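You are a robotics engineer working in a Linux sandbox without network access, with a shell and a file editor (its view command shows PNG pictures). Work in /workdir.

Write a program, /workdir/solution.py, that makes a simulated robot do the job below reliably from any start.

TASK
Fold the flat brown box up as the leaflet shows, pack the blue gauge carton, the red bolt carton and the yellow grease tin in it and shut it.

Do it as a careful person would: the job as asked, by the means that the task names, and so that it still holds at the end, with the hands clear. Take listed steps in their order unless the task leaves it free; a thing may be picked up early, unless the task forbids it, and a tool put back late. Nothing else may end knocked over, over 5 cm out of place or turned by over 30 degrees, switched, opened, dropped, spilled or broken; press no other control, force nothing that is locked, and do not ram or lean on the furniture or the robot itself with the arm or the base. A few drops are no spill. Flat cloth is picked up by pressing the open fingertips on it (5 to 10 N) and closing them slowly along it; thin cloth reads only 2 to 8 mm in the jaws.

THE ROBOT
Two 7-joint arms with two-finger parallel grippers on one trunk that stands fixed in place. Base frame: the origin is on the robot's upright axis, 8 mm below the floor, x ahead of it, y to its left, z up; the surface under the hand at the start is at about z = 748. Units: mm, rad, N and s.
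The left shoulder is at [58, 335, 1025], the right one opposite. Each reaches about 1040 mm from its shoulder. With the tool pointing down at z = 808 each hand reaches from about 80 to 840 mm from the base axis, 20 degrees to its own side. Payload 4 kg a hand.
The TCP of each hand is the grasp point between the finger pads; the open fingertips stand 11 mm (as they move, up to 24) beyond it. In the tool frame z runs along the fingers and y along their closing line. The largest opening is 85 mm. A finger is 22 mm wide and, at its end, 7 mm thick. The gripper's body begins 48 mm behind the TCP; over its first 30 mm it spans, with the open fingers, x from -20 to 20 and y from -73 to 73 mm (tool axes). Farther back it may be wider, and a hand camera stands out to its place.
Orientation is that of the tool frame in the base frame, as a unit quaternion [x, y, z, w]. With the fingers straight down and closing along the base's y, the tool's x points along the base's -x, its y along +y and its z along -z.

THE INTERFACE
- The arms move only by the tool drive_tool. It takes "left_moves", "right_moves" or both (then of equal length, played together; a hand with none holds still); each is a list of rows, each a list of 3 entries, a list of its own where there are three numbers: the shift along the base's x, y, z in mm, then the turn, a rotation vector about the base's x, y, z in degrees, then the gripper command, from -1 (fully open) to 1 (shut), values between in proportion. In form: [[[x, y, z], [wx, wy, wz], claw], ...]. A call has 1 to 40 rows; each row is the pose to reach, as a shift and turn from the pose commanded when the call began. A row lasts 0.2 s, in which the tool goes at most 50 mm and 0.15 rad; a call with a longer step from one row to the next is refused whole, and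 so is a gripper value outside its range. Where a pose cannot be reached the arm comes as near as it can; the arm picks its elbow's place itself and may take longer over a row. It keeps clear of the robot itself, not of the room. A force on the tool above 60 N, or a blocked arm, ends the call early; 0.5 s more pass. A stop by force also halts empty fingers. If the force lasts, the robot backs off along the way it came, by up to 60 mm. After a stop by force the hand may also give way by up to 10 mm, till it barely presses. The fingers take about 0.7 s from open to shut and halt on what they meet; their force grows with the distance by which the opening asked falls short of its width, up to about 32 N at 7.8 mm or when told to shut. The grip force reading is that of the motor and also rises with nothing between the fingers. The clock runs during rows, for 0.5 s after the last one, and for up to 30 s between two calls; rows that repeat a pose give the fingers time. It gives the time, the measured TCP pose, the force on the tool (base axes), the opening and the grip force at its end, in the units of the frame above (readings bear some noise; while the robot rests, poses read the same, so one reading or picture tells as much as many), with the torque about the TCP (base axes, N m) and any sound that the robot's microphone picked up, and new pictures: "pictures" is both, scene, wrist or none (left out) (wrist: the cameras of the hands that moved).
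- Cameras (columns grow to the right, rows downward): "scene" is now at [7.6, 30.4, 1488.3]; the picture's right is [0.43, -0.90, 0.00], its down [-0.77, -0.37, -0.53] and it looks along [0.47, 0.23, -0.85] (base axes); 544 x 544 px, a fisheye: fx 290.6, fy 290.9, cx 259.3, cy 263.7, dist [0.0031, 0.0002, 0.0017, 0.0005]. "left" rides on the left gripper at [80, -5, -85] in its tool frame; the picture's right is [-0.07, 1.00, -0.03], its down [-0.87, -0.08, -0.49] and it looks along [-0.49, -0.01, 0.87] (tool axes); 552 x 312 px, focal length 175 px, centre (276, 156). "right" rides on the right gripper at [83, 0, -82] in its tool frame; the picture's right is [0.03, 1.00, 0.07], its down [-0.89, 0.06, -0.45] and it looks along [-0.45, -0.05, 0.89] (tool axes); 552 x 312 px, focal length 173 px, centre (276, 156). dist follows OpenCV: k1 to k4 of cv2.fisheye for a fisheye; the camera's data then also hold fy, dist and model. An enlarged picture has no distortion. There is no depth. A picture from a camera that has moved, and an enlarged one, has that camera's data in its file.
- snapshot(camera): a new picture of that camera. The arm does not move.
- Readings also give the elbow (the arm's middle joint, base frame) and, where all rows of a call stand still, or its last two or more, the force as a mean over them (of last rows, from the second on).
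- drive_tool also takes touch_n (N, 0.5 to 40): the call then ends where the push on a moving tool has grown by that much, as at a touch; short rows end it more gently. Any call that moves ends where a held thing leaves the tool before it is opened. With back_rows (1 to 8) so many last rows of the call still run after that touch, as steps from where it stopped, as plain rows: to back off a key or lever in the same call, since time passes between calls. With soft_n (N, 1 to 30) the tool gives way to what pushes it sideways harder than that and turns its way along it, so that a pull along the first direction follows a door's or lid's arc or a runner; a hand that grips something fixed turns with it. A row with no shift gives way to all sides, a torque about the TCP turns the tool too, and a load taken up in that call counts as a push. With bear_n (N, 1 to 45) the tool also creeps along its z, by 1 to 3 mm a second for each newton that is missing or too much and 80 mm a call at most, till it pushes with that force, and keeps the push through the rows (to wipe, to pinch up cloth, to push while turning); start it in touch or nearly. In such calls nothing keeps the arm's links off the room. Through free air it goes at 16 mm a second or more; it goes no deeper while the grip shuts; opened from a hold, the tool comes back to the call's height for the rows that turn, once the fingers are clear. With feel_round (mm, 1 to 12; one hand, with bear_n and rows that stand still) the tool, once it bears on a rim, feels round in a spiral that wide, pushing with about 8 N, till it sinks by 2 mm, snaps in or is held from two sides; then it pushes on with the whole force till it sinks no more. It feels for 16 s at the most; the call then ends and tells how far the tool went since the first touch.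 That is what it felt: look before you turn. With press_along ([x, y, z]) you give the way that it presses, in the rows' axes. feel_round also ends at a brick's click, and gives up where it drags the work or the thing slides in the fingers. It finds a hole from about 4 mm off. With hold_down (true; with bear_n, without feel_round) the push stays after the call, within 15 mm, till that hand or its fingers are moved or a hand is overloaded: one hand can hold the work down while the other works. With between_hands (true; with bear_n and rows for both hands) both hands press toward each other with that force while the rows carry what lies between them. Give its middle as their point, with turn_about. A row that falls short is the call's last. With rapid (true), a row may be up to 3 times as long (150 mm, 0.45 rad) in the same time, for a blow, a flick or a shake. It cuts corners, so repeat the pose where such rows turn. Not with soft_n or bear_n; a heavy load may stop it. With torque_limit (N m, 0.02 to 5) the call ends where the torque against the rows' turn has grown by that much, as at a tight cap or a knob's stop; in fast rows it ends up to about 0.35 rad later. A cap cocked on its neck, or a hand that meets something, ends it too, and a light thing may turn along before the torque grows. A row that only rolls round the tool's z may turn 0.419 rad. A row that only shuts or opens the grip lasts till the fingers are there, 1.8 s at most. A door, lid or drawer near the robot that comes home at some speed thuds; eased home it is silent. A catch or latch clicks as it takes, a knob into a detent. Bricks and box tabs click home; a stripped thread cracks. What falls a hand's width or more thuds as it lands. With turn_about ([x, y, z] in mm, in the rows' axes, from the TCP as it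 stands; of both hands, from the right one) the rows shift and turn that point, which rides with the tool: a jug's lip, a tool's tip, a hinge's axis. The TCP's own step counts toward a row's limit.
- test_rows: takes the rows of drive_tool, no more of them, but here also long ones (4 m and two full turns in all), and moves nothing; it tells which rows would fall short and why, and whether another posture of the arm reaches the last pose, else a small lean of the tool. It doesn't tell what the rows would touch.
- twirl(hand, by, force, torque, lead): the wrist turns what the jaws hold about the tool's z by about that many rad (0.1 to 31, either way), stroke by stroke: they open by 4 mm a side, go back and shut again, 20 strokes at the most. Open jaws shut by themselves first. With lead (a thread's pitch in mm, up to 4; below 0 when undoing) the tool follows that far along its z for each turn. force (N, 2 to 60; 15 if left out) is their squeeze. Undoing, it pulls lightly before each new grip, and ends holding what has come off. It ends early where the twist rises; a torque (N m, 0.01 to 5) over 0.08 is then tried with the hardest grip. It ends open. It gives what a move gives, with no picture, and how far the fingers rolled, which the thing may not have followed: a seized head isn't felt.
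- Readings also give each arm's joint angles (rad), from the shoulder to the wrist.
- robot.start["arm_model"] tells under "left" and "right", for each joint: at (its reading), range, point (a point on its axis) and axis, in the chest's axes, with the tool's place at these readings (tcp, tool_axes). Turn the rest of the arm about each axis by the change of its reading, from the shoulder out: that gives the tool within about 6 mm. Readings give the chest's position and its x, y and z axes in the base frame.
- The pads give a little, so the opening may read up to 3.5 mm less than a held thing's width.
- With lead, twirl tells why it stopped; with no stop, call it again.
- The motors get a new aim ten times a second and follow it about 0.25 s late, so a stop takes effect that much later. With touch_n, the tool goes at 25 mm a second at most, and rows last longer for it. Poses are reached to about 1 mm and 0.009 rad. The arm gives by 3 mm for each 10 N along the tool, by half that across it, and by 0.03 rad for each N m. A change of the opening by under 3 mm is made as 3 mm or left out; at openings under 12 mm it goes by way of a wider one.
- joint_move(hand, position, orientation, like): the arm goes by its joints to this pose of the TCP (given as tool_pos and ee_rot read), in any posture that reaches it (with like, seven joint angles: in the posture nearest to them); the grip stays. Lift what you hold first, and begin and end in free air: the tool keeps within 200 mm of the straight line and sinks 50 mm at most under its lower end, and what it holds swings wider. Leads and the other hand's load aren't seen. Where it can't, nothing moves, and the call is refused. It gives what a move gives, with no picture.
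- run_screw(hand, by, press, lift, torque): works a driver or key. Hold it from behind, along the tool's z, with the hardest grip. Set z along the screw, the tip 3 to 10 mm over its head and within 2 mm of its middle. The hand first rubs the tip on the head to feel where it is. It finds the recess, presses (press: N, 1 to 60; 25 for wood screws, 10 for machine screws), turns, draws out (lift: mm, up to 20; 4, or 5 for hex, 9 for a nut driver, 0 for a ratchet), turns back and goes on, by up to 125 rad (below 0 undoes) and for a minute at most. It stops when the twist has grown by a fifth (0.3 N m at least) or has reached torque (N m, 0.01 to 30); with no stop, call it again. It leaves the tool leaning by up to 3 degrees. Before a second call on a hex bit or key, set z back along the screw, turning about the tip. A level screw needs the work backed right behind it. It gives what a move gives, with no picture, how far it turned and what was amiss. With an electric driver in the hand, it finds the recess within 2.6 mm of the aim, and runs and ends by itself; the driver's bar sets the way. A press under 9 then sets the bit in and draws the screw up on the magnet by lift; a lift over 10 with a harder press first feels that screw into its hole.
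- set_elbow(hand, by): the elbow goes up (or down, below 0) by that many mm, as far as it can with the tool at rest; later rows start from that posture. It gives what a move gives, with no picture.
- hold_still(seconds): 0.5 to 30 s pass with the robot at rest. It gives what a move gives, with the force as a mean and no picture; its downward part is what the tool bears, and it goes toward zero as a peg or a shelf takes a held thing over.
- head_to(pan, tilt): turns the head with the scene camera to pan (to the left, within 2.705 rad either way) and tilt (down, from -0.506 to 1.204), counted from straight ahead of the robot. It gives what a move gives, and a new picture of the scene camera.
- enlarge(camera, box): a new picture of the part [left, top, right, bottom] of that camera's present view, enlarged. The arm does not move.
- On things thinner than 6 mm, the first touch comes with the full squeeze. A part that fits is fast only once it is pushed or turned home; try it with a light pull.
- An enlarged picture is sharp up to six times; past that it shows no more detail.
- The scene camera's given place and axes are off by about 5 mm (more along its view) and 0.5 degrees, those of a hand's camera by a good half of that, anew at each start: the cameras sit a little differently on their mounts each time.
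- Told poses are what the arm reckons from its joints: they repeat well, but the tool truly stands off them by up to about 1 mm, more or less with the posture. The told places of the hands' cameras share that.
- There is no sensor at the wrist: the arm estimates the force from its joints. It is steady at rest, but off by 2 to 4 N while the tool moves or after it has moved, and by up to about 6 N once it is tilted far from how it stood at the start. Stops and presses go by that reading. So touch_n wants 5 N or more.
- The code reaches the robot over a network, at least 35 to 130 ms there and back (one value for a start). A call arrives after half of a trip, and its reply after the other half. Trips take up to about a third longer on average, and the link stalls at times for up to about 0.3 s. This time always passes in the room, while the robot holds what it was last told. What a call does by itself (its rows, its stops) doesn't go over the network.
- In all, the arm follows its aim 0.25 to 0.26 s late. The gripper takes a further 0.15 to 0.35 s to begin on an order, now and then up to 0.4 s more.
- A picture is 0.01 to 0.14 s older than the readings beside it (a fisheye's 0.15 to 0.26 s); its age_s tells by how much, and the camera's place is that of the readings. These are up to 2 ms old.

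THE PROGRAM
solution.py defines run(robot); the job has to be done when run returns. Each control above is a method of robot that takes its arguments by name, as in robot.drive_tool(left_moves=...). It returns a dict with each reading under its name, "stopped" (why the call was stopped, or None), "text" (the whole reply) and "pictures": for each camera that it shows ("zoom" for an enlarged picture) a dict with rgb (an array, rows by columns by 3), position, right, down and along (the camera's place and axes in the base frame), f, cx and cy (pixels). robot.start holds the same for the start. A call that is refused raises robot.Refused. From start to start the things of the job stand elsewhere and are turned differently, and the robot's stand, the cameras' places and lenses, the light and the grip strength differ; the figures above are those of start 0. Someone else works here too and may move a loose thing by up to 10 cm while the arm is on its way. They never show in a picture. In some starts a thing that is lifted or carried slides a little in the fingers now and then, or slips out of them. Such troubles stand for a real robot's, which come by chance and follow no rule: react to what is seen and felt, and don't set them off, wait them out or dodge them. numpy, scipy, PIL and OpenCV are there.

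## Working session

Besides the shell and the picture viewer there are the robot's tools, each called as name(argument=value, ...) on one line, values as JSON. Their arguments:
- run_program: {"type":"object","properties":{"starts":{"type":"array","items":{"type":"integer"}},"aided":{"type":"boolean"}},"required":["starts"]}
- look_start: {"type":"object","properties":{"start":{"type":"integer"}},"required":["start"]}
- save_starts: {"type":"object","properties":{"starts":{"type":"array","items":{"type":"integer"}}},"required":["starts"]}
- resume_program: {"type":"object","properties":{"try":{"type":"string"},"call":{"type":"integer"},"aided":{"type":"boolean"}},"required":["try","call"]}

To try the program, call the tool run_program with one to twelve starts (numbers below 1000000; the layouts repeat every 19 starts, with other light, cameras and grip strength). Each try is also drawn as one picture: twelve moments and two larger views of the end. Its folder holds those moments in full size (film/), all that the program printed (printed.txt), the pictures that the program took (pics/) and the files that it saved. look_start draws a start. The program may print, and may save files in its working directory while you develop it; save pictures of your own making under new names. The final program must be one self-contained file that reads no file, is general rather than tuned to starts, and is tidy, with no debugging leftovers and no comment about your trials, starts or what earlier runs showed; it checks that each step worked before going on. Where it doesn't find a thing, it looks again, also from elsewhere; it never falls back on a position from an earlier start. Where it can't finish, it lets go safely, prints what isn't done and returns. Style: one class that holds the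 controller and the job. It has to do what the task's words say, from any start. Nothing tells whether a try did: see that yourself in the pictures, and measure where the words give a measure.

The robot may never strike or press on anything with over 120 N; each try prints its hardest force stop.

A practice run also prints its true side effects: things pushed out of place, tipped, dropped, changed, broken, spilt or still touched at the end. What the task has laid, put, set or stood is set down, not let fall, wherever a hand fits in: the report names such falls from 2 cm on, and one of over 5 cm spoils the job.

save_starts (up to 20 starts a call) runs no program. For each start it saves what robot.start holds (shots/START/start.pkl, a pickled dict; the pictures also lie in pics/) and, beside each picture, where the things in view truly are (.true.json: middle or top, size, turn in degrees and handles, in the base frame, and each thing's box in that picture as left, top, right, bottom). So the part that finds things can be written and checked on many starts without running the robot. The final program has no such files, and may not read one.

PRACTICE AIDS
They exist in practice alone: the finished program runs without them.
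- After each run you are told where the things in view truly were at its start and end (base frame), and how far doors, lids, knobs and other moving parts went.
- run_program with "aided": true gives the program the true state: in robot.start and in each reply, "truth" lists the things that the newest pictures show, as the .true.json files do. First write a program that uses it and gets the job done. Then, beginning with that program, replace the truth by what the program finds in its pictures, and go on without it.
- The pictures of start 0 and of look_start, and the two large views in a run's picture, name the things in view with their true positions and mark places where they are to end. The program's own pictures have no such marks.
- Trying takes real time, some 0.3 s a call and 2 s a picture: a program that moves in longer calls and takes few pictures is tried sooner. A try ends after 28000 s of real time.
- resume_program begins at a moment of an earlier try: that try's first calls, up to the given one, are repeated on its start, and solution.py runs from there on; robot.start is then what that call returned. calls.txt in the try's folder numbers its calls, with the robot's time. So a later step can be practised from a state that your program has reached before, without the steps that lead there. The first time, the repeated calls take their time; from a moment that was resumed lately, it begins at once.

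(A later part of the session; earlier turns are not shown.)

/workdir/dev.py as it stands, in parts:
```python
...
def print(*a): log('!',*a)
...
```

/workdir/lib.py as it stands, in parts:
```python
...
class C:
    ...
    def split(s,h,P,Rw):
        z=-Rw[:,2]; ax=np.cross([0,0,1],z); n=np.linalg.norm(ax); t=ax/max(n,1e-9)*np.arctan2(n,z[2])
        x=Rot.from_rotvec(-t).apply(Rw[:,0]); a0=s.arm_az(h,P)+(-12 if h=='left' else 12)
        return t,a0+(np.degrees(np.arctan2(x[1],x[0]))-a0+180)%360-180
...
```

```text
truly, parts that move: flat brown box left front ear turns from 90 (shut) to 0 (open) degrees: -0 at the start, -9.4 to 147.6 on the way, 89.6 at the end; flat brown box left lid wing turns from 90 (shut) to 0 (open) degrees: 0 at the start, 0 to 155.8 on the way, 92.7 at the end; flat brown box lid turns from 90 (shut) to 0 (open) degrees: -0 at the start, -0.4 to 93.5 on the way, 93.5 at the end; flat brown box left back ear turns from 90 (shut) to 0 (open) degrees: 0 at the start, -9.3 to 145.3 on the way, 89.5 at the end; flat brown box lid flap turns from 90 (shut) to 0 (open) degrees: 0 at the start, -3 to 98 on the way, 86.2 at the end; flat brown box inner wall turns from 90 (shut) to 0 (open) degrees: 0 at the start, 0 to 106.9 on the way, 98.7 at the end; flat brown box left side turns from 90 (shut) to 0 (open) degrees: 0 at the start, 0 to 139 on the way, 89.3 at the end; flat brown box right lid wing turns from 90 (shut) to 0 (open) degrees: 0 at the start, 0 to 159.6 on the way, 94.9 at the end
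lock the front wall: the panel's edge was not felt
The box is folded, packed and shut.

start 142: the program ran to its end; ended at 976 s after 389 calls; force stops 0; side effects: none; picture: runs/084_start142/film.png
truly, at the start (base frame, mm): flat brown box middle [459.0, -85.0, 733.0], turned 58.0 degrees; blue gauge carton middle [725.0, -19.0, 741.0], turned -154.0 degrees; flat brown box inside top [458.0, -84.0, 735.0], turned 58.0 degrees; red bolt carton middle [752.0, -132.0, 741.0], turned -134.0 degrees; yellow grease tin middle [589.0, 121.0, 741.0], turned -52.0 degrees; flat brown box left front ear middle [486.0, -226.0, 733.0], turned to -0.0 degrees (shut 90.0, open 0.0); flat brown box front wall middle [540.0, -136.0, 733.0], turned to -0.0 degrees (shut 90.0, open 0.0); flat brown box wall top middle [563.0, -150.0, 733.0], turned to -0.0 degrees (shut 90.0, open 0.0); flat brown box inner wall middle [585.0, -164.0, 733.0], turned to -0.0 degrees (shut 90.0, open 0.0); flat brown box left side middle [403.0, -174.0, 733.0], turned to 0.0 degrees (shut 90.0, open 0.0); flat brown box right back ear middle [435.0, 54.0, 733.0], turned to 0.0 degrees (shut 90.0, open 0.0); flat brown box right front ear middle [598.0, -48.0, 733.0], turned to -0.0 degrees (shut 90.0, open 0.0); flat brown box left back ear middle [323.0, -124.0, 733.0], turned to 0.0 degrees (shut 90.0, open 0.0); flat brown box right side middle [515.0, 4.0, 733.0], turned to -0.0 degrees (shut 90.0, open 0.0); flat brown box back wall middle [379.0, -34.0, 733.0], turned to -0.0 degrees (shut 90.0, open 0.0); flat brown box right lid wing middle [350.0, 95.0, 733.0], turned to 0.0 degrees (shut 90.0, open 0.0)
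truly, at the end (base frame, mm): flat brown box middle [483.0, -80.0, 733.0], turned 13.0 degrees; flat brown box inside top [483.0, -78.0, 735.0], turned 13.0 degrees; yellow grease tin middle [518.0, -96.0, 744.0], turned -26.0 degrees; yellow towel middle [409.0, 422.0, 756.0], its own corners [[431.0, 434.0, 734.0], [471.0, 493.0, 749.0], [454.0, 490.0, 790.0], [393.0, 267.0, 740.0]], 23% lying open; flat brown box wall top middle [498.0, -147.0, 781.0], turned to 80.5 degrees (shut 90.0, open 0.0); flat brown box front wall middle [499.0, -150.0, 757.0], turned to 89.5 degrees (shut 90.0, open 0.0); flat brown box inner wall middle [497.0, -143.0, 758.0], turned to 98.5 degrees (shut 90.0, open 0.0); flat brown box lid flap middle [496.0, -138.0, 760.0], turned to 86.5 degrees (shut 90.0, open 0.0); flat brown box left side middle [403.0, -97.0, 757.0], turned to 89.3 degrees (shut 90.0, open 0.0); flat brown box left lid wing middle [408.0, -92.0, 762.0], turned to 93.1 degrees (shut 90.0, open 0.0); flat brown box lid middle [481.0, -73.0, 779.0], turned to 93.1 degrees (shut 90.0, open 0.0); red tray middle [687.0, -404.0, 746.0], turned -123.0 degrees; flat brown box right lid wing middle [556.0, -59.0, 762.0], turned to 93.4 degrees (shut 90.0, open 0.0); flat brown box left back ear middle [414.0, -25.0, 757.0], turned to 89.5 degrees (shut 90.0, open 0.0); flat brown box right side middle [563.0, -62.0, 757.0], turned to 89.3 degrees (shut 90.0, open 0.0); flat brown box back wall middle [467.0, -9.0, 757.0], turned to 87.4 degrees (shut 90.0, open 0.0)
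truly, parts that move: flat brown box left front ear turns from 90 (shut) to 0 (open) degrees: -0 at the start, -6.9 to 144.7 on the way, 89.6 at the end; flat brown box front wall turns from 90 (shut) to 0 (open) degrees: -0 at the start, -0 to 90.3 on the way, 89.5 at the end; flat brown box wall top turns from 90 (shut) to 0 (open) degrees: -0 at the start, -0 to 97.1 on the way, 80.5 at the end; flat brown box inner wall turns from 90 (shut) to 0 (open) degrees: -0 at the start, -0 to 105.4 on the way, 98.5 at the end; flat brown box left side turns from 90 (shut) to 0 (open) degrees: 0 at the start, 0 to 137.8 on the way, 89.3 at the end; flat brown box right back ear turns from 90 (shut) to 0 (open) degrees: 0 at the start, -6.1 to 141.3 on the way, 89.4 at the end; flat brown box right front ear turns from 90 (shut) to 0 (open) degrees: -0 at the start, -6.1 to 139.9 on the way, 89.6 at the end; flat brown box left back ear turns from 90 (shut) to 0 (open) degrees: 0 at the start, -6.9 to 142.5 on the way, 89.5 at the end
The box is folded, packed and shut.

start 144: the program ran to its end; ended at 1146 s after 464 calls; force stops 0; side effects: none; picture: runs/084_start144/film.png
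truly, at the start (base frame, mm): flat brown box middle [426.0, -10.0, 738.0], turned 38.0 degrees; blue gauge carton middle [577.0, 170.0, 747.0], turned -146.0 degrees; flat brown box inside top [425.0, -9.0, 740.0], turned 38.0 degrees; red bolt carton middle [661.0, 3.0, 747.0], turned -50.0 degrees; yellow grease tin middle [600.0, -130.0, 748.0], turned 173.0 degrees; steel knurled nut middle [520.0, -477.0, 875.0], turned -22.0 degrees; red tray middle [565.0, -314.0, 753.0], turned -122.0 degrees; lantern handle middle [559.0, -493.0, 884.0], turned -22.0 degrees; flat brown box inner wall middle [517.0, -128.0, 738.0], turned to 0.0 degrees (shut 90.0, open 0.0); flat brown box left front ear middle [403.0, -152.0, 738.0], turned to -0.0 degrees (shut 90.0, open 0.0); flat brown box wall top middle [501.0, -107.0, 738.0], turned to -0.0 degrees (shut 90.0, open 0.0); flat brown box right back ear middle [451.0, 129.0, 738.0], turned to 0.0 degrees (shut 90.0, open 0.0); flat brown box front wall middle [484.0, -86.0, 738.0], turned to -0.0 degrees (shut 90.0, open 0.0); flat brown box right lid wing middle [386.0, 197.0, 738.0], turned to 0.0 degrees (shut 90.0, open 0.0); lantern hood middle [559.0, -493.0, 838.0], turned -22.0 degrees; steel knurled nut middle [599.0, -510.0, 875.0], turned -22.0 degrees
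truly, at the end (base frame, mm): flat brown box middle [407.0, -20.0, 738.0], turned 4.0 degrees; blue gauge carton middle [373.0, -7.0, 750.0], turned 94.0 degrees; flat brown box inside top [407.0, -19.0, 740.0], turned 4.0 degrees; red bolt carton middle [439.0, 7.0, 750.0], turned 4.0 degrees; yellow grease tin middle [441.0, -39.0, 751.0], turned 74.0 degrees; lantern handle middle [559.0, -493.0, 884.0], turned -22.0 degrees; lantern hood middle [559.0, -493.0, 838.0], turned -22.0 degrees; yellow towel middle [329.0, 522.0, 761.0], its own corners [[352.0, 534.0, 740.0], [395.0, 591.0, 754.0], [378.0, 588.0, 796.0], [305.0, 369.0, 745.0]], 23% lying open; orange lantern middle [551.0, -515.0, 810.0], turned -22.0 degrees; red tray middle [565.0, -314.0, 753.0], turned -122.0 degrees; flat brown box wall top middle [412.0, -89.0, 786.0], turned to 81.9 degrees (shut 90.0, open 0.0); flat brown box front wall middle [412.0, -92.0, 762.0], turned to 89.4 degrees (shut 90.0, open 0.0); flat brown box inner wall middle [412.0, -85.0, 763.0], turned to 97.2 degrees (shut 90.0, open 0.0); flat brown box lid flap middle [411.0, -80.0, 765.0], turned to 86.3 degrees (shut 90.0, open 0.0); flat brown box back wall middle [402.0, 52.0, 762.0], turned to 87.4 degrees (shut 90.0, open 0.0); flat brown box right back ear middle [457.0, 52.0, 762.0], turned to 89.4 degrees (shut 90.0, open 0.0)
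truly, parts that move: flat brown box inner wall turns from 90 (shut) to 0 (open) degrees: 0 at the start, 0 to 121.6 on the way, 97.2 at the end; flat brown box left front ear turns from 90 (shut) to 0 (open) degrees: -0 at the start, -8.3 to 147.3 on the way, 89.6 at the end; flat brown box wall top turns from 90 (shut) to 0 (open) degrees: -0 at the start, -0 to 82 on the way, 81.9 at the end; flat brown box right back ear turns from 90 (shut) to 0 (open) degrees: 0 at the start, -7.9 to 140.9 on the way, 89.4 at the end; flat brown box front wall turns from 90 (shut) to 0 (open) degrees: -0 at the start, -0 to 90.5 on the way, 89.4 at the end; flat brown box right lid wing turns from 90 (shut) to 0 (open) degrees: 0 at the start, 0 to 158.9 on the way, 94.7 at the end; flat brown box lid flap turns from 90 (shut) to 0 (open) degrees: 0 at the start, -3.1 to 100.2 on the way, 86.3 at the end; flat brown box back wall turns from 90 (shut) to 0 (open) degrees: -0 at the start, -0.7 to 90.5 on the way, 87.4 at the end
The box is folded, packed and shut.

start 146: the program ran to its end; ended at 1021 s after 401 calls; force stops 0; side effects: none; picture: runs/084_start146/film.png
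truly, at the start (base frame, mm): flat brown box middle [634.0, 48.0, 745.0], turned 2.0 degrees; blue gauge carton middle [805.0, 53.0, 753.0], turned 90.0 degrees; flat brown box inside top [634.0, 50.0, 746.0], turned 2.0 degrees; red bolt carton middle [684.0, -208.0, 753.0], turned -9.0 degrees; yellow grease tin middle [840.0, 213.0, 753.0], turned 11.0 degrees; flat brown box left lid wing middle [532.0, 232.0, 745.0], turned to 0.0 degrees (shut 90.0, open 0.0); flat brown box left back ear middle [525.0, 138.0, 745.0], turned to 0.0 degrees (shut 90.0, open 0.0); flat brown box lid middle [626.0, 233.0, 745.0], turned to -0.0 degrees (shut 90.0, open 0.0); flat brown box left front ear middle [533.0, -54.0, 745.0], turned to -0.0 degrees (shut 90.0, open 0.0); flat brown box back wall middle [630.0, 143.0, 745.0], turned to -0.0 degrees (shut 90.0, open 0.0); flat brown box lid flap middle [623.0, 319.0, 745.0], turned to 0.0 degrees (shut 90.0, open 0.0); flat brown box left side middle [529.0, 44.0, 745.0], turned to -0.0 degrees (shut 90.0, open 0.0); red tray middle [556.0, -294.0, 759.0], turned -54.0 degrees; flat brown box inner wall middle [641.0, -100.0, 745.0], turned to 0.0 degrees (shut 90.0, open 0.0); flat brown box wall top middle [639.0, -74.0, 745.0], turned to -0.0 degrees (shut 90.0, open 0.0); flat brown box right lid wing middle [721.0, 240.0, 745.0], turned to 0.0 degrees (shut 90.0, open 0.0)
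truly, at the end (base frame, mm): flat brown box middle [569.0, 15.0, 745.0], turned -10.0 degrees; flat brown box inside top [569.0, 16.0, 746.0], turned -10.0 degrees; yellow grease tin middle [596.0, -16.0, 756.0], turned -74.0 degrees; steel knurled nut middle [548.0, -501.0, 881.0], turned -128.0 degrees; lantern handle middle [522.0, -535.0, 890.0], turned -128.0 degrees; steel knurled nut middle [495.0, -569.0, 881.0], turned -128.0 degrees; lantern hood middle [522.0, -535.0, 845.0], turned -128.0 degrees; orange lantern middle [504.0, -521.0, 817.0], turned -128.0 degrees; red tray middle [556.0, -294.0, 759.0], turned -54.0 degrees; corroded battery middle [402.0, -668.0, 796.0], turned -161.0 degrees; yellow towel middle [670.0, 564.0, 768.0], its own corners [[695.0, 567.0, 746.0], [754.0, 607.0, 760.0], [737.0, 610.0, 802.0], [597.0, 427.0, 752.0]], 23% lying open; flat brown box back wall middle [581.0, 86.0, 768.0], turned to 87.3 degrees (shut 90.0, open 0.0); flat brown box wall top middle [558.0, -53.0, 792.0], turned to 82.3 degrees (shut 90.0, open 0.0); flat brown box left front ear middle [506.0, -44.0, 769.0], turned to 89.6 degrees (shut 90.0, open 0.0); flat brown box left lid wing middle [495.0, 32.0, 773.0], turned to 92.1 degrees (shut 90.0, open 0.0); flat brown box front wall middle [557.0, -56.0, 768.0], turned to 89.4 degrees (shut 90.0, open 0.0)
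truly, parts that move: flat brown box left lid wing turns from 90 (shut) to 0 (open) degrees: 0 at the start, 0 to 155.2 on the way, 92.1 at the end; flat brown box left back ear turns from 90 (shut) to 0 (open) degrees: 0 at the start, -6.6 to 143.5 on the way, 89.5 at the end; flat brown box lid turns from 90 (shut) to 0 (open) degrees: -0 at the start, -0.1 to 93.2 on the way, 93.2 at the end; flat brown box left front ear turns from 90 (shut) to 0 (open) degrees: -0 at the start, -6.6 to 150.3 on the way, 89.6 at the end; flat brown box back wall turns from 90 (shut) to 0 (open) degrees: -0 at the start, -0.2 to 90.5 on the way, 87.3 at the end; flat brown box lid flap turns from 90 (shut) to 0 (open) degrees: 0 at the start, -4.1 to 100 on the way, 86.4 at the end; flat brown box left side turns from 90 (shut) to 0 (open) degrees: -0 at the start, -0 to 137.7 on the way, 89.3 at the end; flat brown box inner wall turns from 90 (shut) to 0 (open) degrees: 0 at the start, 0 to 109.2 on the way, 96.7 at the end
The box is folded, packed and shut.

start 151: the program ran to its end; ended at 960 s after 375 calls; force stops 0; side effects: none; picture: runs/084_start151/film.png
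truly, at the start (base frame, mm): flat brown box middle [449.0, 53.0, 750.0], turned 168.0 degrees; blue gauge carton middle [708.0, -129.0, 758.0], turned -98.0 degrees; flat brown box inside top [448.0, 52.0, 752.0], turned 168.0 degrees; red bolt carton middle [651.0, 134.0, 758.0], turned 115.0 degrees; yellow grease tin middle [701.0, 9.0, 759.0], turned 143.0 degrees; flat brown box inner wall middle [479.0, 199.0, 750.0], turned to 0.0 degrees (shut 90.0, open 0.0); flat brown box wall top middle [473.0, 173.0, 750.0], turned to -0.0 degrees (shut 90.0, open 0.0); flat brown box front wall middle [468.0, 147.0, 750.0], turned to -0.0 degrees (shut 90.0, open 0.0); flat brown box left front ear middle [571.0, 127.0, 750.0], turned to -0.0 degrees (shut 90.0, open 0.0); flat brown box right front ear middle [366.0, 170.0, 750.0], turned to -0.0 degrees (shut 90.0, open 0.0); flat brown box lid flap middle [393.0, -212.0, 750.0], turned to 0.0 degrees (shut 90.0, open 0.0); flat brown box lid middle [411.0, -128.0, 750.0], turned to 0.0 degrees (shut 90.0, open 0.0); flat brown box left side middle [551.0, 32.0, 750.0], turned to -0.0 degrees (shut 90.0, open 0.0); flat brown box left lid wing middle [503.0, -150.0, 750.0], turned to 0.0 degrees (shut 90.0, open 0.0); flat brown box right lid wing middle [317.0, -112.0, 750.0], turned to 0.0 degrees (shut 90.0, open 0.0); flat brown box right side middle [346.0, 75.0, 750.0], turned to -0.0 degrees (shut 90.0, open 0.0)
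truly, at the end (base frame, mm): flat brown box middle [481.0, 10.0, 750.0], turned -178.0 degrees; flat brown box inside top [481.0, 8.0, 752.0], turned -178.0 degrees; yellow grease tin middle [513.0, 37.0, 762.0], turned -96.0 degrees; steel knurled nut middle [504.0, -553.0, 886.0], turned -97.0 degrees; lantern handle middle [499.0, -595.0, 896.0], turned -97.0 degrees; lantern hood middle [499.0, -595.0, 850.0], turned -97.0 degrees; yellow towel middle [539.0, 515.0, 773.0], its own corners [[563.0, 522.0, 751.0], [615.0, 570.0, 766.0], [598.0, 571.0, 807.0], [486.0, 369.0, 757.0]], 23% lying open; steel knurled nut middle [494.0, -638.0, 886.0], turned -97.0 degrees; orange lantern middle [476.0, -593.0, 822.0], turned -97.0 degrees; red tray middle [616.0, -371.0, 763.0], turned -105.0 degrees; flat brown box wall top middle [479.0, 79.0, 798.0], turned to 82.7 degrees (shut 90.0, open 0.0); flat brown box front wall middle [479.0, 82.0, 774.0], turned to 89.4 degrees (shut 90.0, open 0.0); flat brown box inner wall middle [479.0, 75.0, 775.0], turned to 96.3 degrees (shut 90.0, open 0.0); flat brown box lid flap middle [479.0, 70.0, 776.0], turned to 86.1 degrees (shut 90.0, open 0.0); flat brown box back wall middle [484.0, -62.0, 774.0], turned to 87.4 degrees (shut 90.0, open 0.0); flat brown box right side middle [400.0, 8.0, 774.0], turned to 89.3 degrees (shut 90.0, open 0.0)
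truly, parts that move: flat brown box inner wall turns from 90 (shut) to 0 (open) degrees: 0 at the start, 0 to 108.9 on the way, 96.3 at the end; flat brown box wall top turns from 90 (shut) to 0 (open) degrees: -0 at the start, -0 to 97.4 on the way, 82.7 at the end; flat brown box front wall turns from 90 (shut) to 0 (open) degrees: -0 at the start, -0 to 89.9 on the way, 89.4 at the end; flat brown box left front ear turns from 90 (shut) to 0 (open) degrees: -0 at the start, -8 to 140.3 on the way, 89.6 at the end; flat brown box right front ear turns from 90 (shut) to 0 (open) degrees: -0 at the start, -8.3 to 149.4 on the way, 89.6 at the end; flat brown box lid flap turns from 90 (shut) to 0 (open) degrees: 0 at the start, -2.9 to 98.2 on the way, 86.1 at the end; flat brown box lid turns from 90 (shut) to 0 (open) degrees: 0 at the start, -0.3 to 93.5 on the way, 93.5 at the end; flat brown box left side turns from 90 (shut) to 0 (open) degrees: -0 at the start, -0 to 138.3 on the way, 89.3 at the end
The box is folded, packed and shut.
```

```bash
cd /workdir && cmp solution.py final_v4.py && echo same && ls -d runs/084_start* && python3 - <<'E'
import glob
from PIL import Image, ImageDraw
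ds=sorted(glob.glob('runs/084_start*'))
ds=[d for d in ds if glob.glob(d+'/pics/*zoom.png')]
W=380
sheet=Image.new('RGB',(W*5,W*4),'white')
for i,d in enumerate(ds):
    z=sorted(glob.glob(d+'/pics/*zoom.png'))
    for k,idx in enumerate((-4,-1)):
        im=Image.open(z[idx]).convert('RGB'); im.thumbnail((W,W))
        x=(i%5)*W; y=((i//5)*2+k)*W
        sheet.paste(im,(x,y))
        ImageDraw.Draw(sheet).text((x+4,y+4),d.split('/')[-1]+' '+z[idx].split('/')[-1],fill=(255,0,255))
sheet.save('check084.png')
print(sheet.size)
E
for d in runs/084_start*/; do echo "== $d"; cat $d/printed.txt; done
```

```text
same
runs/084_start134
runs/084_start137
runs/084_start138
runs/084_start139
runs/084_start140
runs/084_start141
runs/084_start142
runs/084_start144
runs/084_start146
runs/084_start151
(1900, 1520)
== runs/084_start134/
The box is folded, packed and shut.
== runs/084_start137/
The box is folded, packed and shut.
== runs/084_start138/
The box is folded, packed and shut.
== runs/084_start139/
The box is folded, packed and shut.
== runs/084_start140/
The box is folded, packed and shut.
== runs/084_start141/
lock the front wall: the panel's edge was not felt
The box is folded, packed and shut.
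== runs/084_start142/
The box is folded, packed and shut.
== runs/084_start144/
The box is folded, packed and shut.
== runs/084_start146/
The box is folded, packed and shut.
== runs/084_start151/
The box is folded, packed and shut.
```

View /workdir/check084.png

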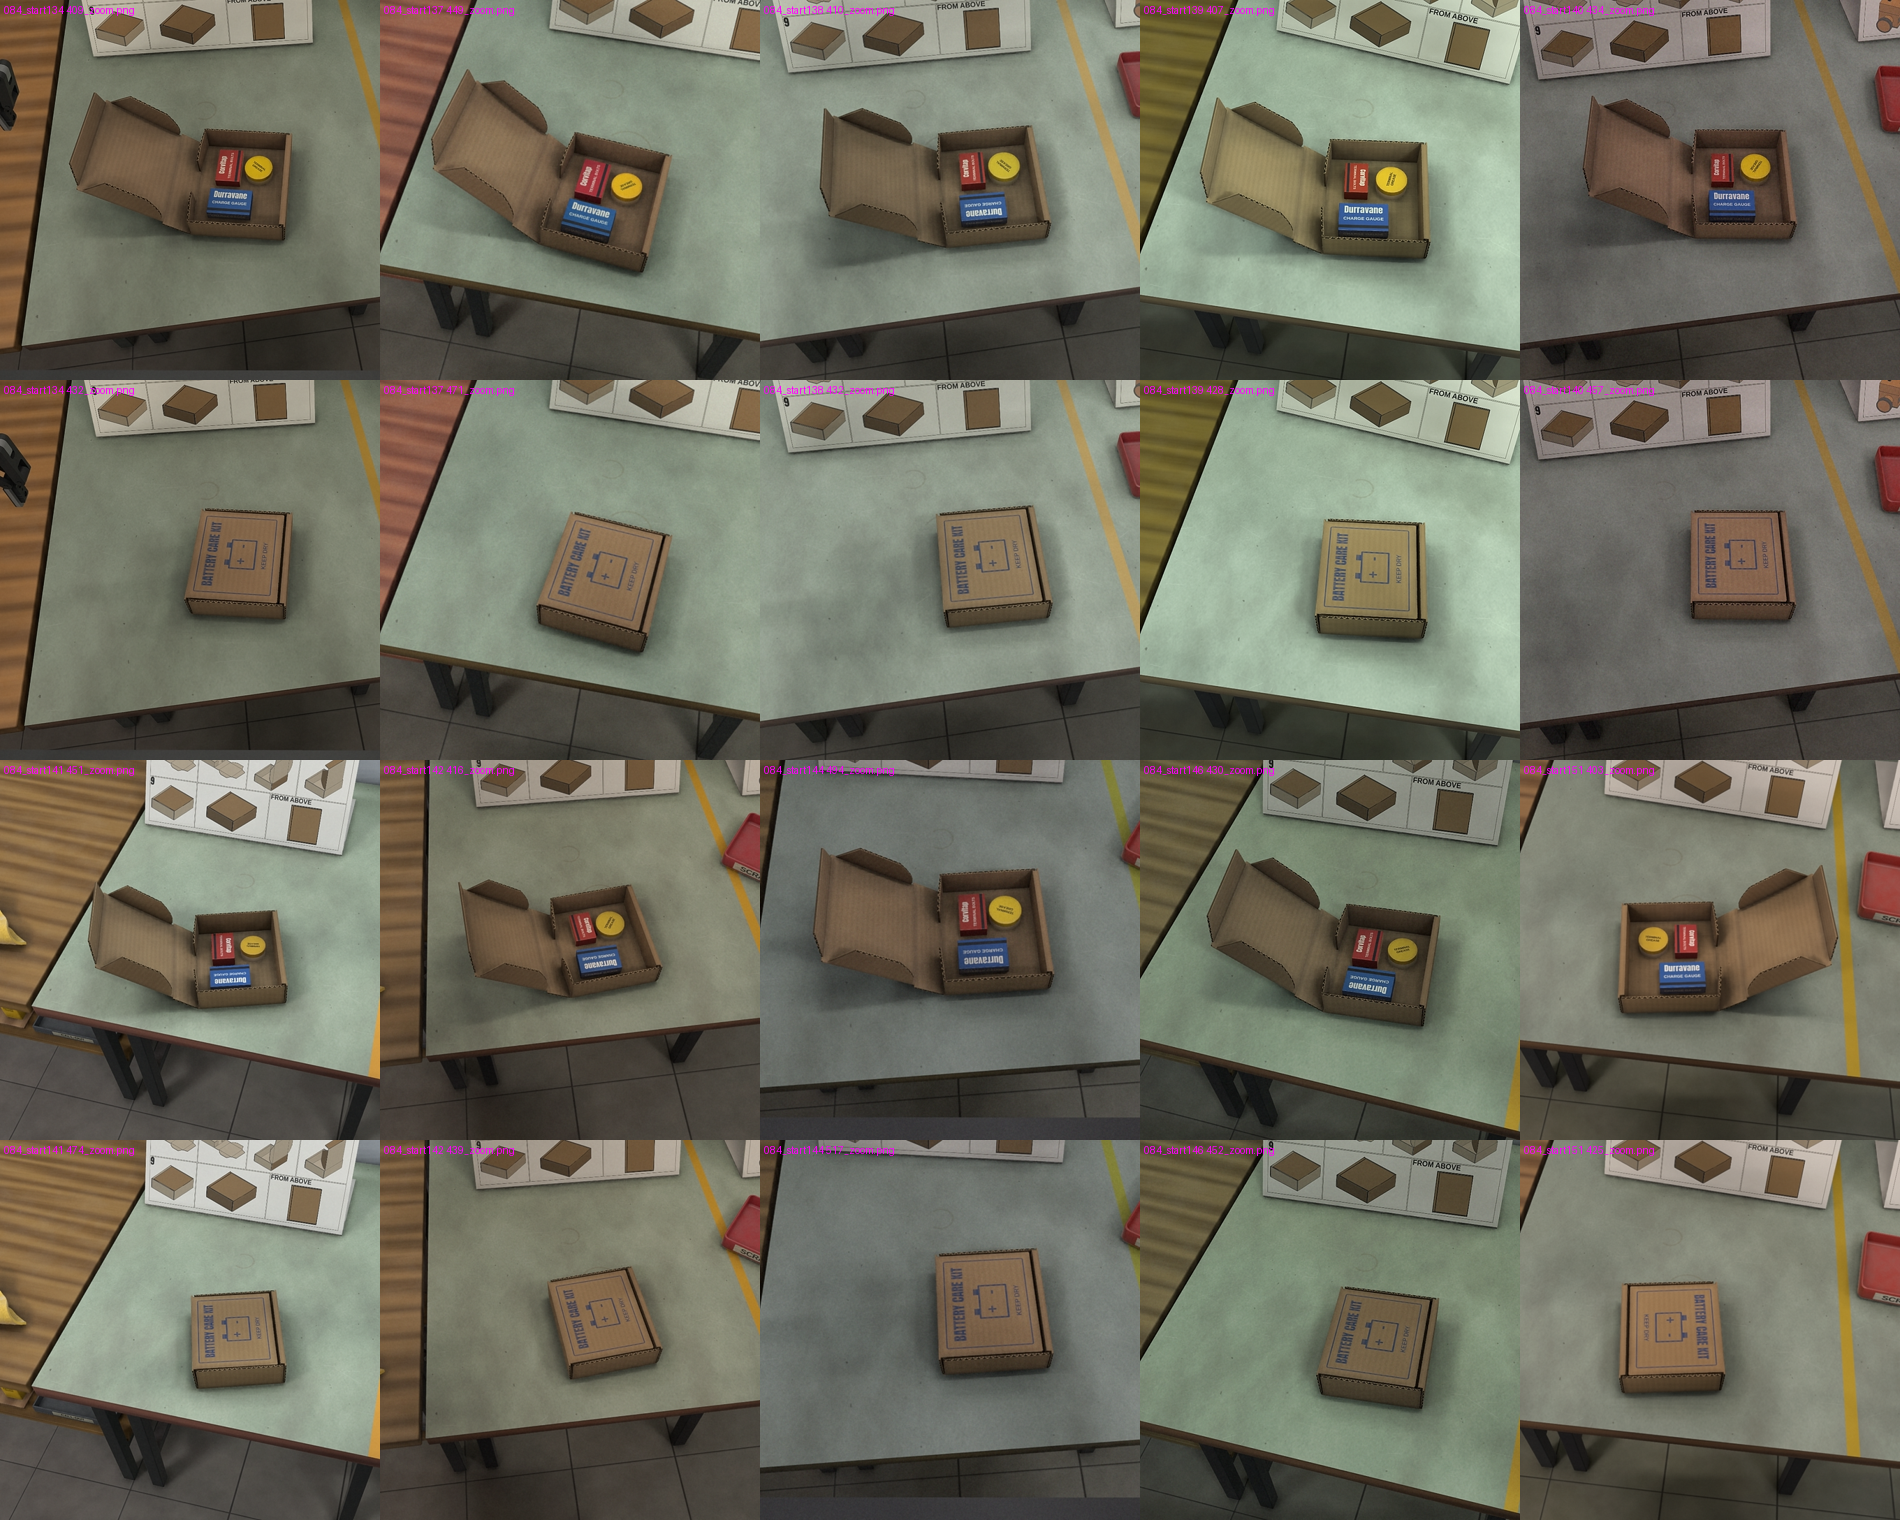

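```bash
cd /workdir && ls runs/084_start144 && wc -l runs/084_start*/calls.txt && head -5 runs/084_start144/calls.txt | cut -c1-250; grep -il -E "thud|slip|left the" runs/084_start*/*.txt; for s in 144 134 137 140 146; do echo == $s; ls runs/084_start$s/pics | grep png | tr '\n' ' '; echo; done; grep -n "def " solution.py
```

```text
calls.txt
film
film.png
pics
printed.txt
solution.py
  381 runs/084_start134/calls.txt
  419 runs/084_start137/calls.txt
  382 runs/084_start138/calls.txt
  377 runs/084_start139/calls.txt
  407 runs/084_start140/calls.txt
  422 runs/084_start141/calls.txt
  389 runs/084_start142/calls.txt
  464 runs/084_start144/calls.txt
  401 runs/084_start146/calls.txt
  375 runs/084_start151/calls.txt
 4017 total
1 6.0 s drive_tool
2 12.0 s drive_tool
3 13.5 s head_to
4 13.6 s enlarge
5 14.3 s enlarge
== 144
000_left.png 000_right.png 000_scene.png 005_scene.png 006_zoom.png 007_zoom.png 013_right.png 016_right.png 019_zoom.png 020_zoom.png 025_zoom.png 060_zoom.png 063_left.png 065_left.png 068_zoom.png 069_zoom.png 074_zoom.png 096_left.png 099_zoom.png 108_left.png 110_zoom.png 117_zoom.png 125_zoom.png 128_zoom.png 133_zoom.png 140_zoom.png 147_zoom.png 148_zoom.png 200_zoom.png 201_zoom.png 206_zoom.png 227_zoom.png 244_zoom.png 265_left.png 268_zoom.png 287_left.png 290_zoom.png 298_zoom.png 299_zoom.png 300_zoom.png 301_zoom.png 303_left.png 306_left.png 310_right.png 314_left.png 344_zoom.png 351_zoom.png 352_zoom.png 353_zoom.png 354_zoom.png 356_left.png 359_left.png 363_right.png 367_left.png 390_zoom.png 396_zoom.png 397_zoom.png 398_zoom.png 399_zoom.png 401_left.png 405_left.png 408_right.png 412_left.png 437_zoom.png 443_zoom.png 444_zoom.png 445_zoom.png 446_zoom.png 448_left.png 451_left.png 455_right.png 460_right.png 488_zoom.png 494_zoom.png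 497_zoom.png 516_zoom.png 517_zoom.png 
== 134
000_left.png 000_right.png 000_scene.png 005_scene.png 006_zoom.png 007_zoom.png 012_left.png 015_left.png 018_zoom.png 019_zoom.png 024_zoom.png 062_zoom.png 065_right.png 067_right.png 070_zoom.png 071_zoom.png 076_zoom.png 098_left.png 101_zoom.png 110_left.png 112_zoom.png 119_zoom.png 127_zoom.png 130_zoom.png 135_zoom.png 142_zoom.png 149_zoom.png 150_zoom.png 198_zoom.png 199_zoom.png 204_zoom.png 225_zoom.png 243_zoom.png 264_left.png 267_zoom.png 286_left.png 288_zoom.png 297_zoom.png 298_zoom.png 301_left.png 329_zoom.png 336_zoom.png 337_zoom.png 340_right.png 363_zoom.png 370_zoom.png 371_zoom.png 374_left.png 402_zoom.png 409_zoom.png 412_zoom.png 431_zoom.png 432_zoom.png 
== 137
000_left.png 000_right.png 000_scene.png 005_scene.png 006_zoom.png 007_zoom.png 013_left.png 016_left.png 019_zoom.png 020_zoom.png 025_zoom.png 061_zoom.png 064_right.png 066_right.png 069_zoom.png 070_zoom.png 075_zoom.png 098_left.png 100_zoom.png 109_left.png 111_zoom.png 120_zoom.png 127_zoom.png 131_zoom.png 135_zoom.png 142_zoom.png 149_zoom.png 150_zoom.png 207_zoom.png 208_zoom.png 212_zoom.png 234_zoom.png 251_zoom.png 271_left.png 274_zoom.png 293_left.png 295_zoom.png 304_zoom.png 305_zoom.png 308_right.png 334_zoom.png 342_zoom.png 343_zoom.png 346_left.png 372_zoom.png 373_zoom.png 376_right.png 401_zoom.png 408_zoom.png 409_zoom.png 412_right.png 442_zoom.png 449_zoom.png 452_zoom.png 470_zoom.png 471_zoom.png 
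== 140
000_left.png 000_right.png 000_scene.png 005_scene.png 006_zoom.png 007_zoom.png 012_right.png 015_right.png 018_zoom.png 019_zoom.png 024_zoom.png 061_zoom.png 063_left.png 066_left.png 068_zoom.png 069_zoom.png 074_zoom.png 096_left.png 100_zoom.png 108_left.png 110_zoom.png 118_zoom.png 125_zoom.png 129_zoom.png 133_zoom.png 140_zoom.png 147_zoom.png 148_zoom.png 207_zoom.png 208_zoom.png 212_zoom.png 234_zoom.png 250_zoom.png 271_left.png 273_zoom.png 292_left.png 295_zoom.png 303_zoom.png 304_zoom.png 305_zoom.png 306_zoom.png 308_left.png 312_right.png 343_zoom.png 349_zoom.png 350_zoom.png 351_zoom.png 352_zoom.png 354_left.png 359_right.png 379_zoom.png 387_zoom.png 388_zoom.png 389_zoom.png 390_zoom.png 392_left.png 396_left.png 427_zoom.png 434_zoom.png 437_zoom.png 456_zoom.png 457_zoom.png 
== 146
000_left.png 000_right.png 000_scene.png 005_scene.png 006_zoom.png 007_zoom.png 013_right.png 016_right.png 019_zoom.png 020_zoom.png 025_zoom.png 062_zoom.png 065_left.png 067_left.png 070_zoom.png 071_zoom.png 076_zoom.png 099_left.png 101_zoom.png 110_left.png 112_zoom.png 120_zoom.png 127_zoom.png 131_zoom.png 135_zoom.png 142_zoom.png 149_zoom.png 150_zoom.png 198_zoom.png 199_zoom.png 203_zoom.png 225_zoom.png 241_zoom.png 261_left.png 263_zoom.png 283_left.png 285_zoom.png 293_zoom.png 294_zoom.png 298_left.png 328_zoom.png 329_zoom.png 332_left.png 362_zoom.png 368_zoom.png 369_zoom.png 372_right.png 396_zoom.png 402_zoom.png 403_zoom.png 406_left.png 424_zoom.png 430_zoom.png 433_zoom.png 451_zoom.png 452_zoom.png 
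27:def strip(half0, y0, half1, y1):
67:def polar(radius, angle):
71:def heading(vector):
75:def wrap(angle, period=360):
79:def turn(angle, axis=(0, 0, 1)):
83:def attitude(azimuth, lean=0.0, toward=0.0):
88:def tip_length(opening):
96:    def __init__(self, robot):
122:    def call(self, control, **arguments):
130:    def measured(self, hand):
133:    def tool_pose(self, waypoint):
138:    def waypoint(self, pose, opening):
143:    def here(self, hand, shift=(0, 0, 0), opening=None):
148:    def tip(self, hand):
152:    def rows(self, ways, speed):
165:    def drive(self, ways, speed, **options):
200:    def move(self, hand, way, speed=120, **options):
203:    def touch(self, hand, way, force=6):
206:    def wait(self, seconds):
209:    def fly(self, hand, goal, height=110):
211:        def lean_and_twist(pose, likely):
234:    def park(self, hand):
248:    def park_both(self):
254:    def hold(self, hand, y, rotation, height=110):
264:    def hold_loose(self, hand, y, rotation):
266:        def placed():
272:    def bear_down(self):
275:    def release_hold(self):
283:    def project(view, points):
295:    def sample(self, view, layer, points):
303:    def plane(middle, half, step):
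308:    def study(self, picture):
330:    def look(self, point=None, half=85):
340:    def look_from(self, hand):
344:    def look_down(self, hand, place, azimuth):
353:    def axes(self, yaw=None):
357:    def to_base(self, points, pose=None):
361:    def to_box(self, points):
364:    def panels(self, folds):
379:    def unhidden(self, view, panels, points):
394:    def edge_pieces(self, view, folds, names):
404:    def edge_support(self, view, pieces, pose, blur=1.3):
413:    def fit_pose(self, view, pose, free=(0, 1, 3)):
427:    def search_box(self, view, middle, reach, yaws):
446:    def track(self):
455:    def lies_still(self, slack=4):
460:    def agreement(self, view, folds):
472:    def fit_fold(self, view, *names):
474:        def best(choices):
485:    def find_article(self, view, name):
512:    def choose_place(self, view):
539:            def placed(points):
542:            def under(layer, points):
556:    def ensure(self, what, action, done, tries=3):
571:    def find_blank(self):
587:    def feel_bench(self, hand):
594:    def slide_to_place(self, hand):
603:    def in_place(self, distance, angle):
606:    def lay_out(self):
615:        def slide(attempt):
625:        def arrived():
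633:    def calibrate(self, hand):
637:        def look(_):
656:    def across(crease, outward, azimuth):
662:        def at(point, lean, opening, inward=0.0):
667:    def pry(self, hand, name, crease, outward, azimuth, length, attempt):
680:        def arc(squeeze, angle):
704:    def push_over(self, hand, at, length, angle, lean, opening, lap=10):
708:        def pushing(to):
717:    def pinch(self, hand, at, length, angle, opening):
722:    def has_board(self, hand):
725:    def crease(self, hand, at, length, angle, lean, opening, seconds):
733:    def fold_panel(self, name, crease, outward, length, angle):
737:        def fold(attempt):
740:        def upright():
748:    def fold_ear(self, side, end):
753:        def sweep(_):
764:        def folded():
770:    def raise_sides(self):
775:    def fold_ears(self):
784:    def curl_front(self, attempt):
789:        def pushing(front):
793:        def holding(front, top, opening=0, clear=3.5):
807:    def roll_front(self):
824:    def lock_front(self):
839:    def fold_front(self):
840:        def fold(attempt):
852:        def locked():
867:    def by_flap(back, lid, flap, opening=0):
872:    def raise_back(self):
876:        def take_flap(attempt):
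896:    def fold_lid_parts(self):
900:        def take_flap(_):
920:    def views_of_bench(self):
929:    def survey(self):
941:    def obstacles(self, articles):
953:    def room(points, tip, rotation, opening):
960:    def stretch(hand, tip, rotation):
970:    def plan_grip(self, name, articles):
993:    def grip_gently(self, hand, width, force):
1003:    def set_jaws(self, hand, *openings):
1008:    def pick_up(self, name, articles):
1042:    def set_down(self, hand, height):
1051:    def free_spot(self, hand, name, articles):
1056:        def merit(spot):
1063:    def skirt_lid(self, hand, goal, height):
1069:        def cost(stops):
1081:    def pack_article(self, name, articles):
1102:    def in_tray(self, view, name):
1109:    def all_packed(self):
1115:    def pack(self):
1135:    def astride_lid(self, slope, gap=0):
1141:    def swing_lid(self, attempt):
1146:        def pushing(radius, slope, opening):
1160:    def tuck_flap(self):
1165:        def on_flap(slope, flap, radius):
1183:    def fetch_tray(self):
1195:    def shut(self):
1196:        def close(attempt):
1202:        def stays_shut():
1213:    def run(self):
1235:def run(robot):
```

```bash
cd /workdir && sed -n 990,1133p solution.py && python3 - <<'E'
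from PIL import Image, ImageDraw
rows={144:[298,344,351,390,396,437,443,488,494],137:[304,334,342,372,401,408,442,449],146:[293,328,362,368,396,402,424,430]}
W=380
sheet=Image.new('RGB',(W*5,W*6),'white')
for r,(s,ids) in enumerate(rows.items()):
    for i,n in enumerate(ids):
        im=Image.open(f'runs/084_start{s}/pics/{n}_zoom.png').convert('RGB'); im.thumbnail((W,W))
        x=(i%5)*W; y=(r*2+i//5)*W
        sheet.paste(im,(x,y)); ImageDraw.Draw(sheet).text((x+4,y+4),f'{s} {n}',fill=(255,0,255))
sheet.save('check084_extra.png')
E
```

```text
                    options.append((cost, hand, azimuth, lean, width))
        return min(options, default=None)

    def grip_gently(self, hand, width, force):
        """Closes a little farther each time until the pads just hold: a full grip crushes a carton."""
        before = 0
        for opening in np.arange(min(width + 5, 81), width - 6, -0.3):
            self.set_jaws(hand, opening + 4, opening)
            if self.reading[f"{hand}_gripper_force"] + before > 2 * force:
                return
            before = self.reading[f"{hand}_gripper_force"]
        raise RuntimeError("the fingers closed on nothing")

    def set_jaws(self, hand, *openings):
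        rows = [[[0, 0, 0], [0, 0, 0], float(max(1 - opening / 42.5, -1))] for opening in openings for _ in range(3)]
        self.call("drive_tool", **{f"{hand}_moves": rows})
        self.opening[hand] = min(openings[-1], 85)

    def pick_up(self, name, articles):
        """Checks the article's place from just above it, then grips it. Returns the grip."""
        for _ in range(4):
            grip = self.plan_grip(name, articles)
            if not grip:
                raise RuntimeError(f"the {name} is out of reach")
            _, hand, azimuth, lean, width = grip
            self.park("left" if hand == "right" else "right")
            rotation = self.waypoint((self.pose[:3], attitude(azimuth, lean, azimuth + 180)), 0)[1]
            before, opening = articles[name], min(width + 15, 85)
            above = self.to_box(before["middle"]) + (0, 0, 56)
            self.fly(hand, (above - 110 * rotation[:, 2], rotation, opening), 180 if self.tip(hand)[2] > 100 else 70)
            self.move(hand, [(above, rotation, opening)] * 2)
            articles[name] = article = self.find_article(self.look_from(hand), name)
            if not article:
                self.empty_places.append(before["middle"])
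                raise RuntimeError(f"the {name} is not where it was")
            turned = 0 if name.endswith("tin") else wrap(article["heading"] - before["heading"], 180)
            if np.linalg.norm(article["middle"] - before["middle"]) < 10 and abs(turned) < 8:
                break
        else:
            raise RuntimeError(f"the {name} does not stay in place")
        width = article["length" if width > before["width"] else "width"]
        rotation, place = turn(self.mirror * turned) @ rotation, self.to_box(article["middle"])
        self.move(hand, [(place + (0, 0, 54), rotation, opening)], 60)
        low = 5 + 11 * np.sin(np.radians(lean))
        if self.move(hand, [(place + (0, 0, low), rotation, opening)], 15, touch_n=6) and self.tip(hand)[2] > low + 4:
            raise RuntimeError("a finger came down on something")
        self.grip_gently(hand, width, 2.0 if name in self.gripped else 1.15)
        self.gripped.append(name)
        if name.endswith("tin"):
            self.set_jaws(hand, *[self.opening[hand] - 3.2] * 2)
        return hand, lean > 25 or width > article["width"]

    def set_down(self, hand, height):
        """Lowers the held article until it stands, lets go and lifts the hand."""
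        place, rotation, opening = self.here(hand)
        if not self.move(hand, [((*place[:2], height + 8), rotation, opening)], 25, touch_n=6):
            self.touch(hand, [((*place[:2], height - 1.5), rotation, opening)], 5)
        self.load = None
        self.set_jaws(hand, self.reading[f"{hand}_gripper_width"] + 6.5)
        self.move(hand, [self.here(hand, (0, 0, 55))], 80)

    def free_spot(self, hand, name, articles):
        """A bare place beside the tray's far wall, for taking an article anew."""
        others = [self.to_box(articles[key]["middle"])[:2] for key in articles if key != name]
        obstacles = self.obstacles({})

        def merit(spot):
            room = self.room(obstacles, self.to_base((*spot, 20)), self.aim[hand][1], self.opening[hand])
            return (min([np.linalg.norm(spot - other) for other in others] + [105]) + 1.5 * min(room, 20)
                    - 0.3 * spot[0] - 0.02 * np.linalg.norm(spot - self.tip(hand)[:2]))

        return max((np.array([x, y]) for x in (145, 170, 195) for y in range(-120, 121, 20)), key=merit)

    def skirt_lid(self, hand, goal, height):
        """Carries the load sideways round the open lid, until a straight way to the goal is clear."""
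        start, rotation, opening = self.here(hand)
        obstacles, axes = self.obstacles({}), self.aim[hand][1]
        obstacles = obstacles[obstacles[:, 2] > self.pose[2] + height - 12]

        def cost(stops):
            total, corners = 0, np.array([(*place, height) for place in (start[:2], *stops, goal)])
            for a, b in zip(corners, corners[1:]):
                rooms = [self.room(obstacles, tip, axes, opening) for tip in self.to_base(np.linspace(a, b, 16))]
                total += np.linalg.norm(b - a) * (1 + np.mean(np.clip(30 - np.array(rooms), 0, None) ** 2) / 30)
            return total + sum(self.stretch(hand, tip, axes) / 30 for tip in self.to_base(corners[1:-1]))

        detours = [[(sign * x, y) for y in ys] for sign, x in product(SIDES.values(), range(140, 281, 20))
                   for ys in ((30,), (start[1], 30), (start[1], 110), (280, 30), (280, 110))]
        for stop in min([[], *detours], key=cost):
            self.fly(hand, ((*stop, height), rotation, opening), height)

    def pack_article(self, name, articles):
        hand, awkward = self.pick_up(name, articles)
        start, rotation, opening = self.here(hand)
        self.load = hand, start[2]
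        self.move(hand, [self.here(hand, (0, 0, 25))], 40)
        if awkward:
            spot, height = self.free_spot(hand, name, articles), start[2] + 27
            radial = heading(spot - self.to_box(SHOULDERS[hand])[:2])
            long_side = heading(self.axes().T @ np.append(polar(1, articles[name]["heading"]), 0))
            rotation = turn(np.clip(wrap(radial - long_side, 180), -50, 50)) @ rotation
            self.skirt_lid(hand, spot, height)
            self.fly(hand, ((*spot, height), rotation, opening), height)
            self.set_down(hand, start[2])
            return
        *slot, azimuth = SLOTS[name]
        rotation, height = turn(azimuth - heading(rotation[:, 0])) @ rotation, start[2] + 58
        self.skirt_lid(hand, slot, height)
        self.ensure("bring it over the tray", lambda _: self.fly(hand, ((*slot, height), rotation, opening), height),
                    lambda: self.lies_still(10))
        self.set_down(hand, start[2] + BOARD)

    def in_tray(self, view, name):
        """Whether the article's colour shows on the tray's floor, clear of where the lid's parts go."""
        weights, threshold, (length, width) = ARTICLES[name]
        floor = self.plane((0, 5, BOARD + ARTICLE_HEIGHT), (70, 60), 2)
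        coloured = self.sample(view, view["tone"], self.to_base(floor))[..., :2] @ weights > threshold
        return 4 * coloured.sum() > 0.4 * length * width

    def all_packed(self):
        self.park_both()
        view = self.track()
        self.packed = [name for name in ARTICLES if self.in_tray(view, name)]
        return len(self.packed) == len(ARTICLES)

    def pack(self):
        rounds = 0
        while not self.all_packed():
            rounds += 1
            if rounds > 16:
                raise RuntimeError("not in the box: " + ", ".join(name for name in ARTICLES if name not in self.packed))
            articles = self.survey()
            grips = {name: self.plan_grip(name, articles) for name in ARTICLES if name in articles}
            name = min((name for name in grips if grips[name]), key=lambda name: grips[name][0] > 20, default=None)
            if not name:
                continue
            try:
                self.pack_article(name, articles)
            except RuntimeError as trouble:
                print(f"pack the {name}: {trouble}")
                _, hand, azimuth, *_ = grips[name]
                self.failed_grips[name, hand].append(azimuth)

    # ------------------------------------------------------------------ shutting
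```

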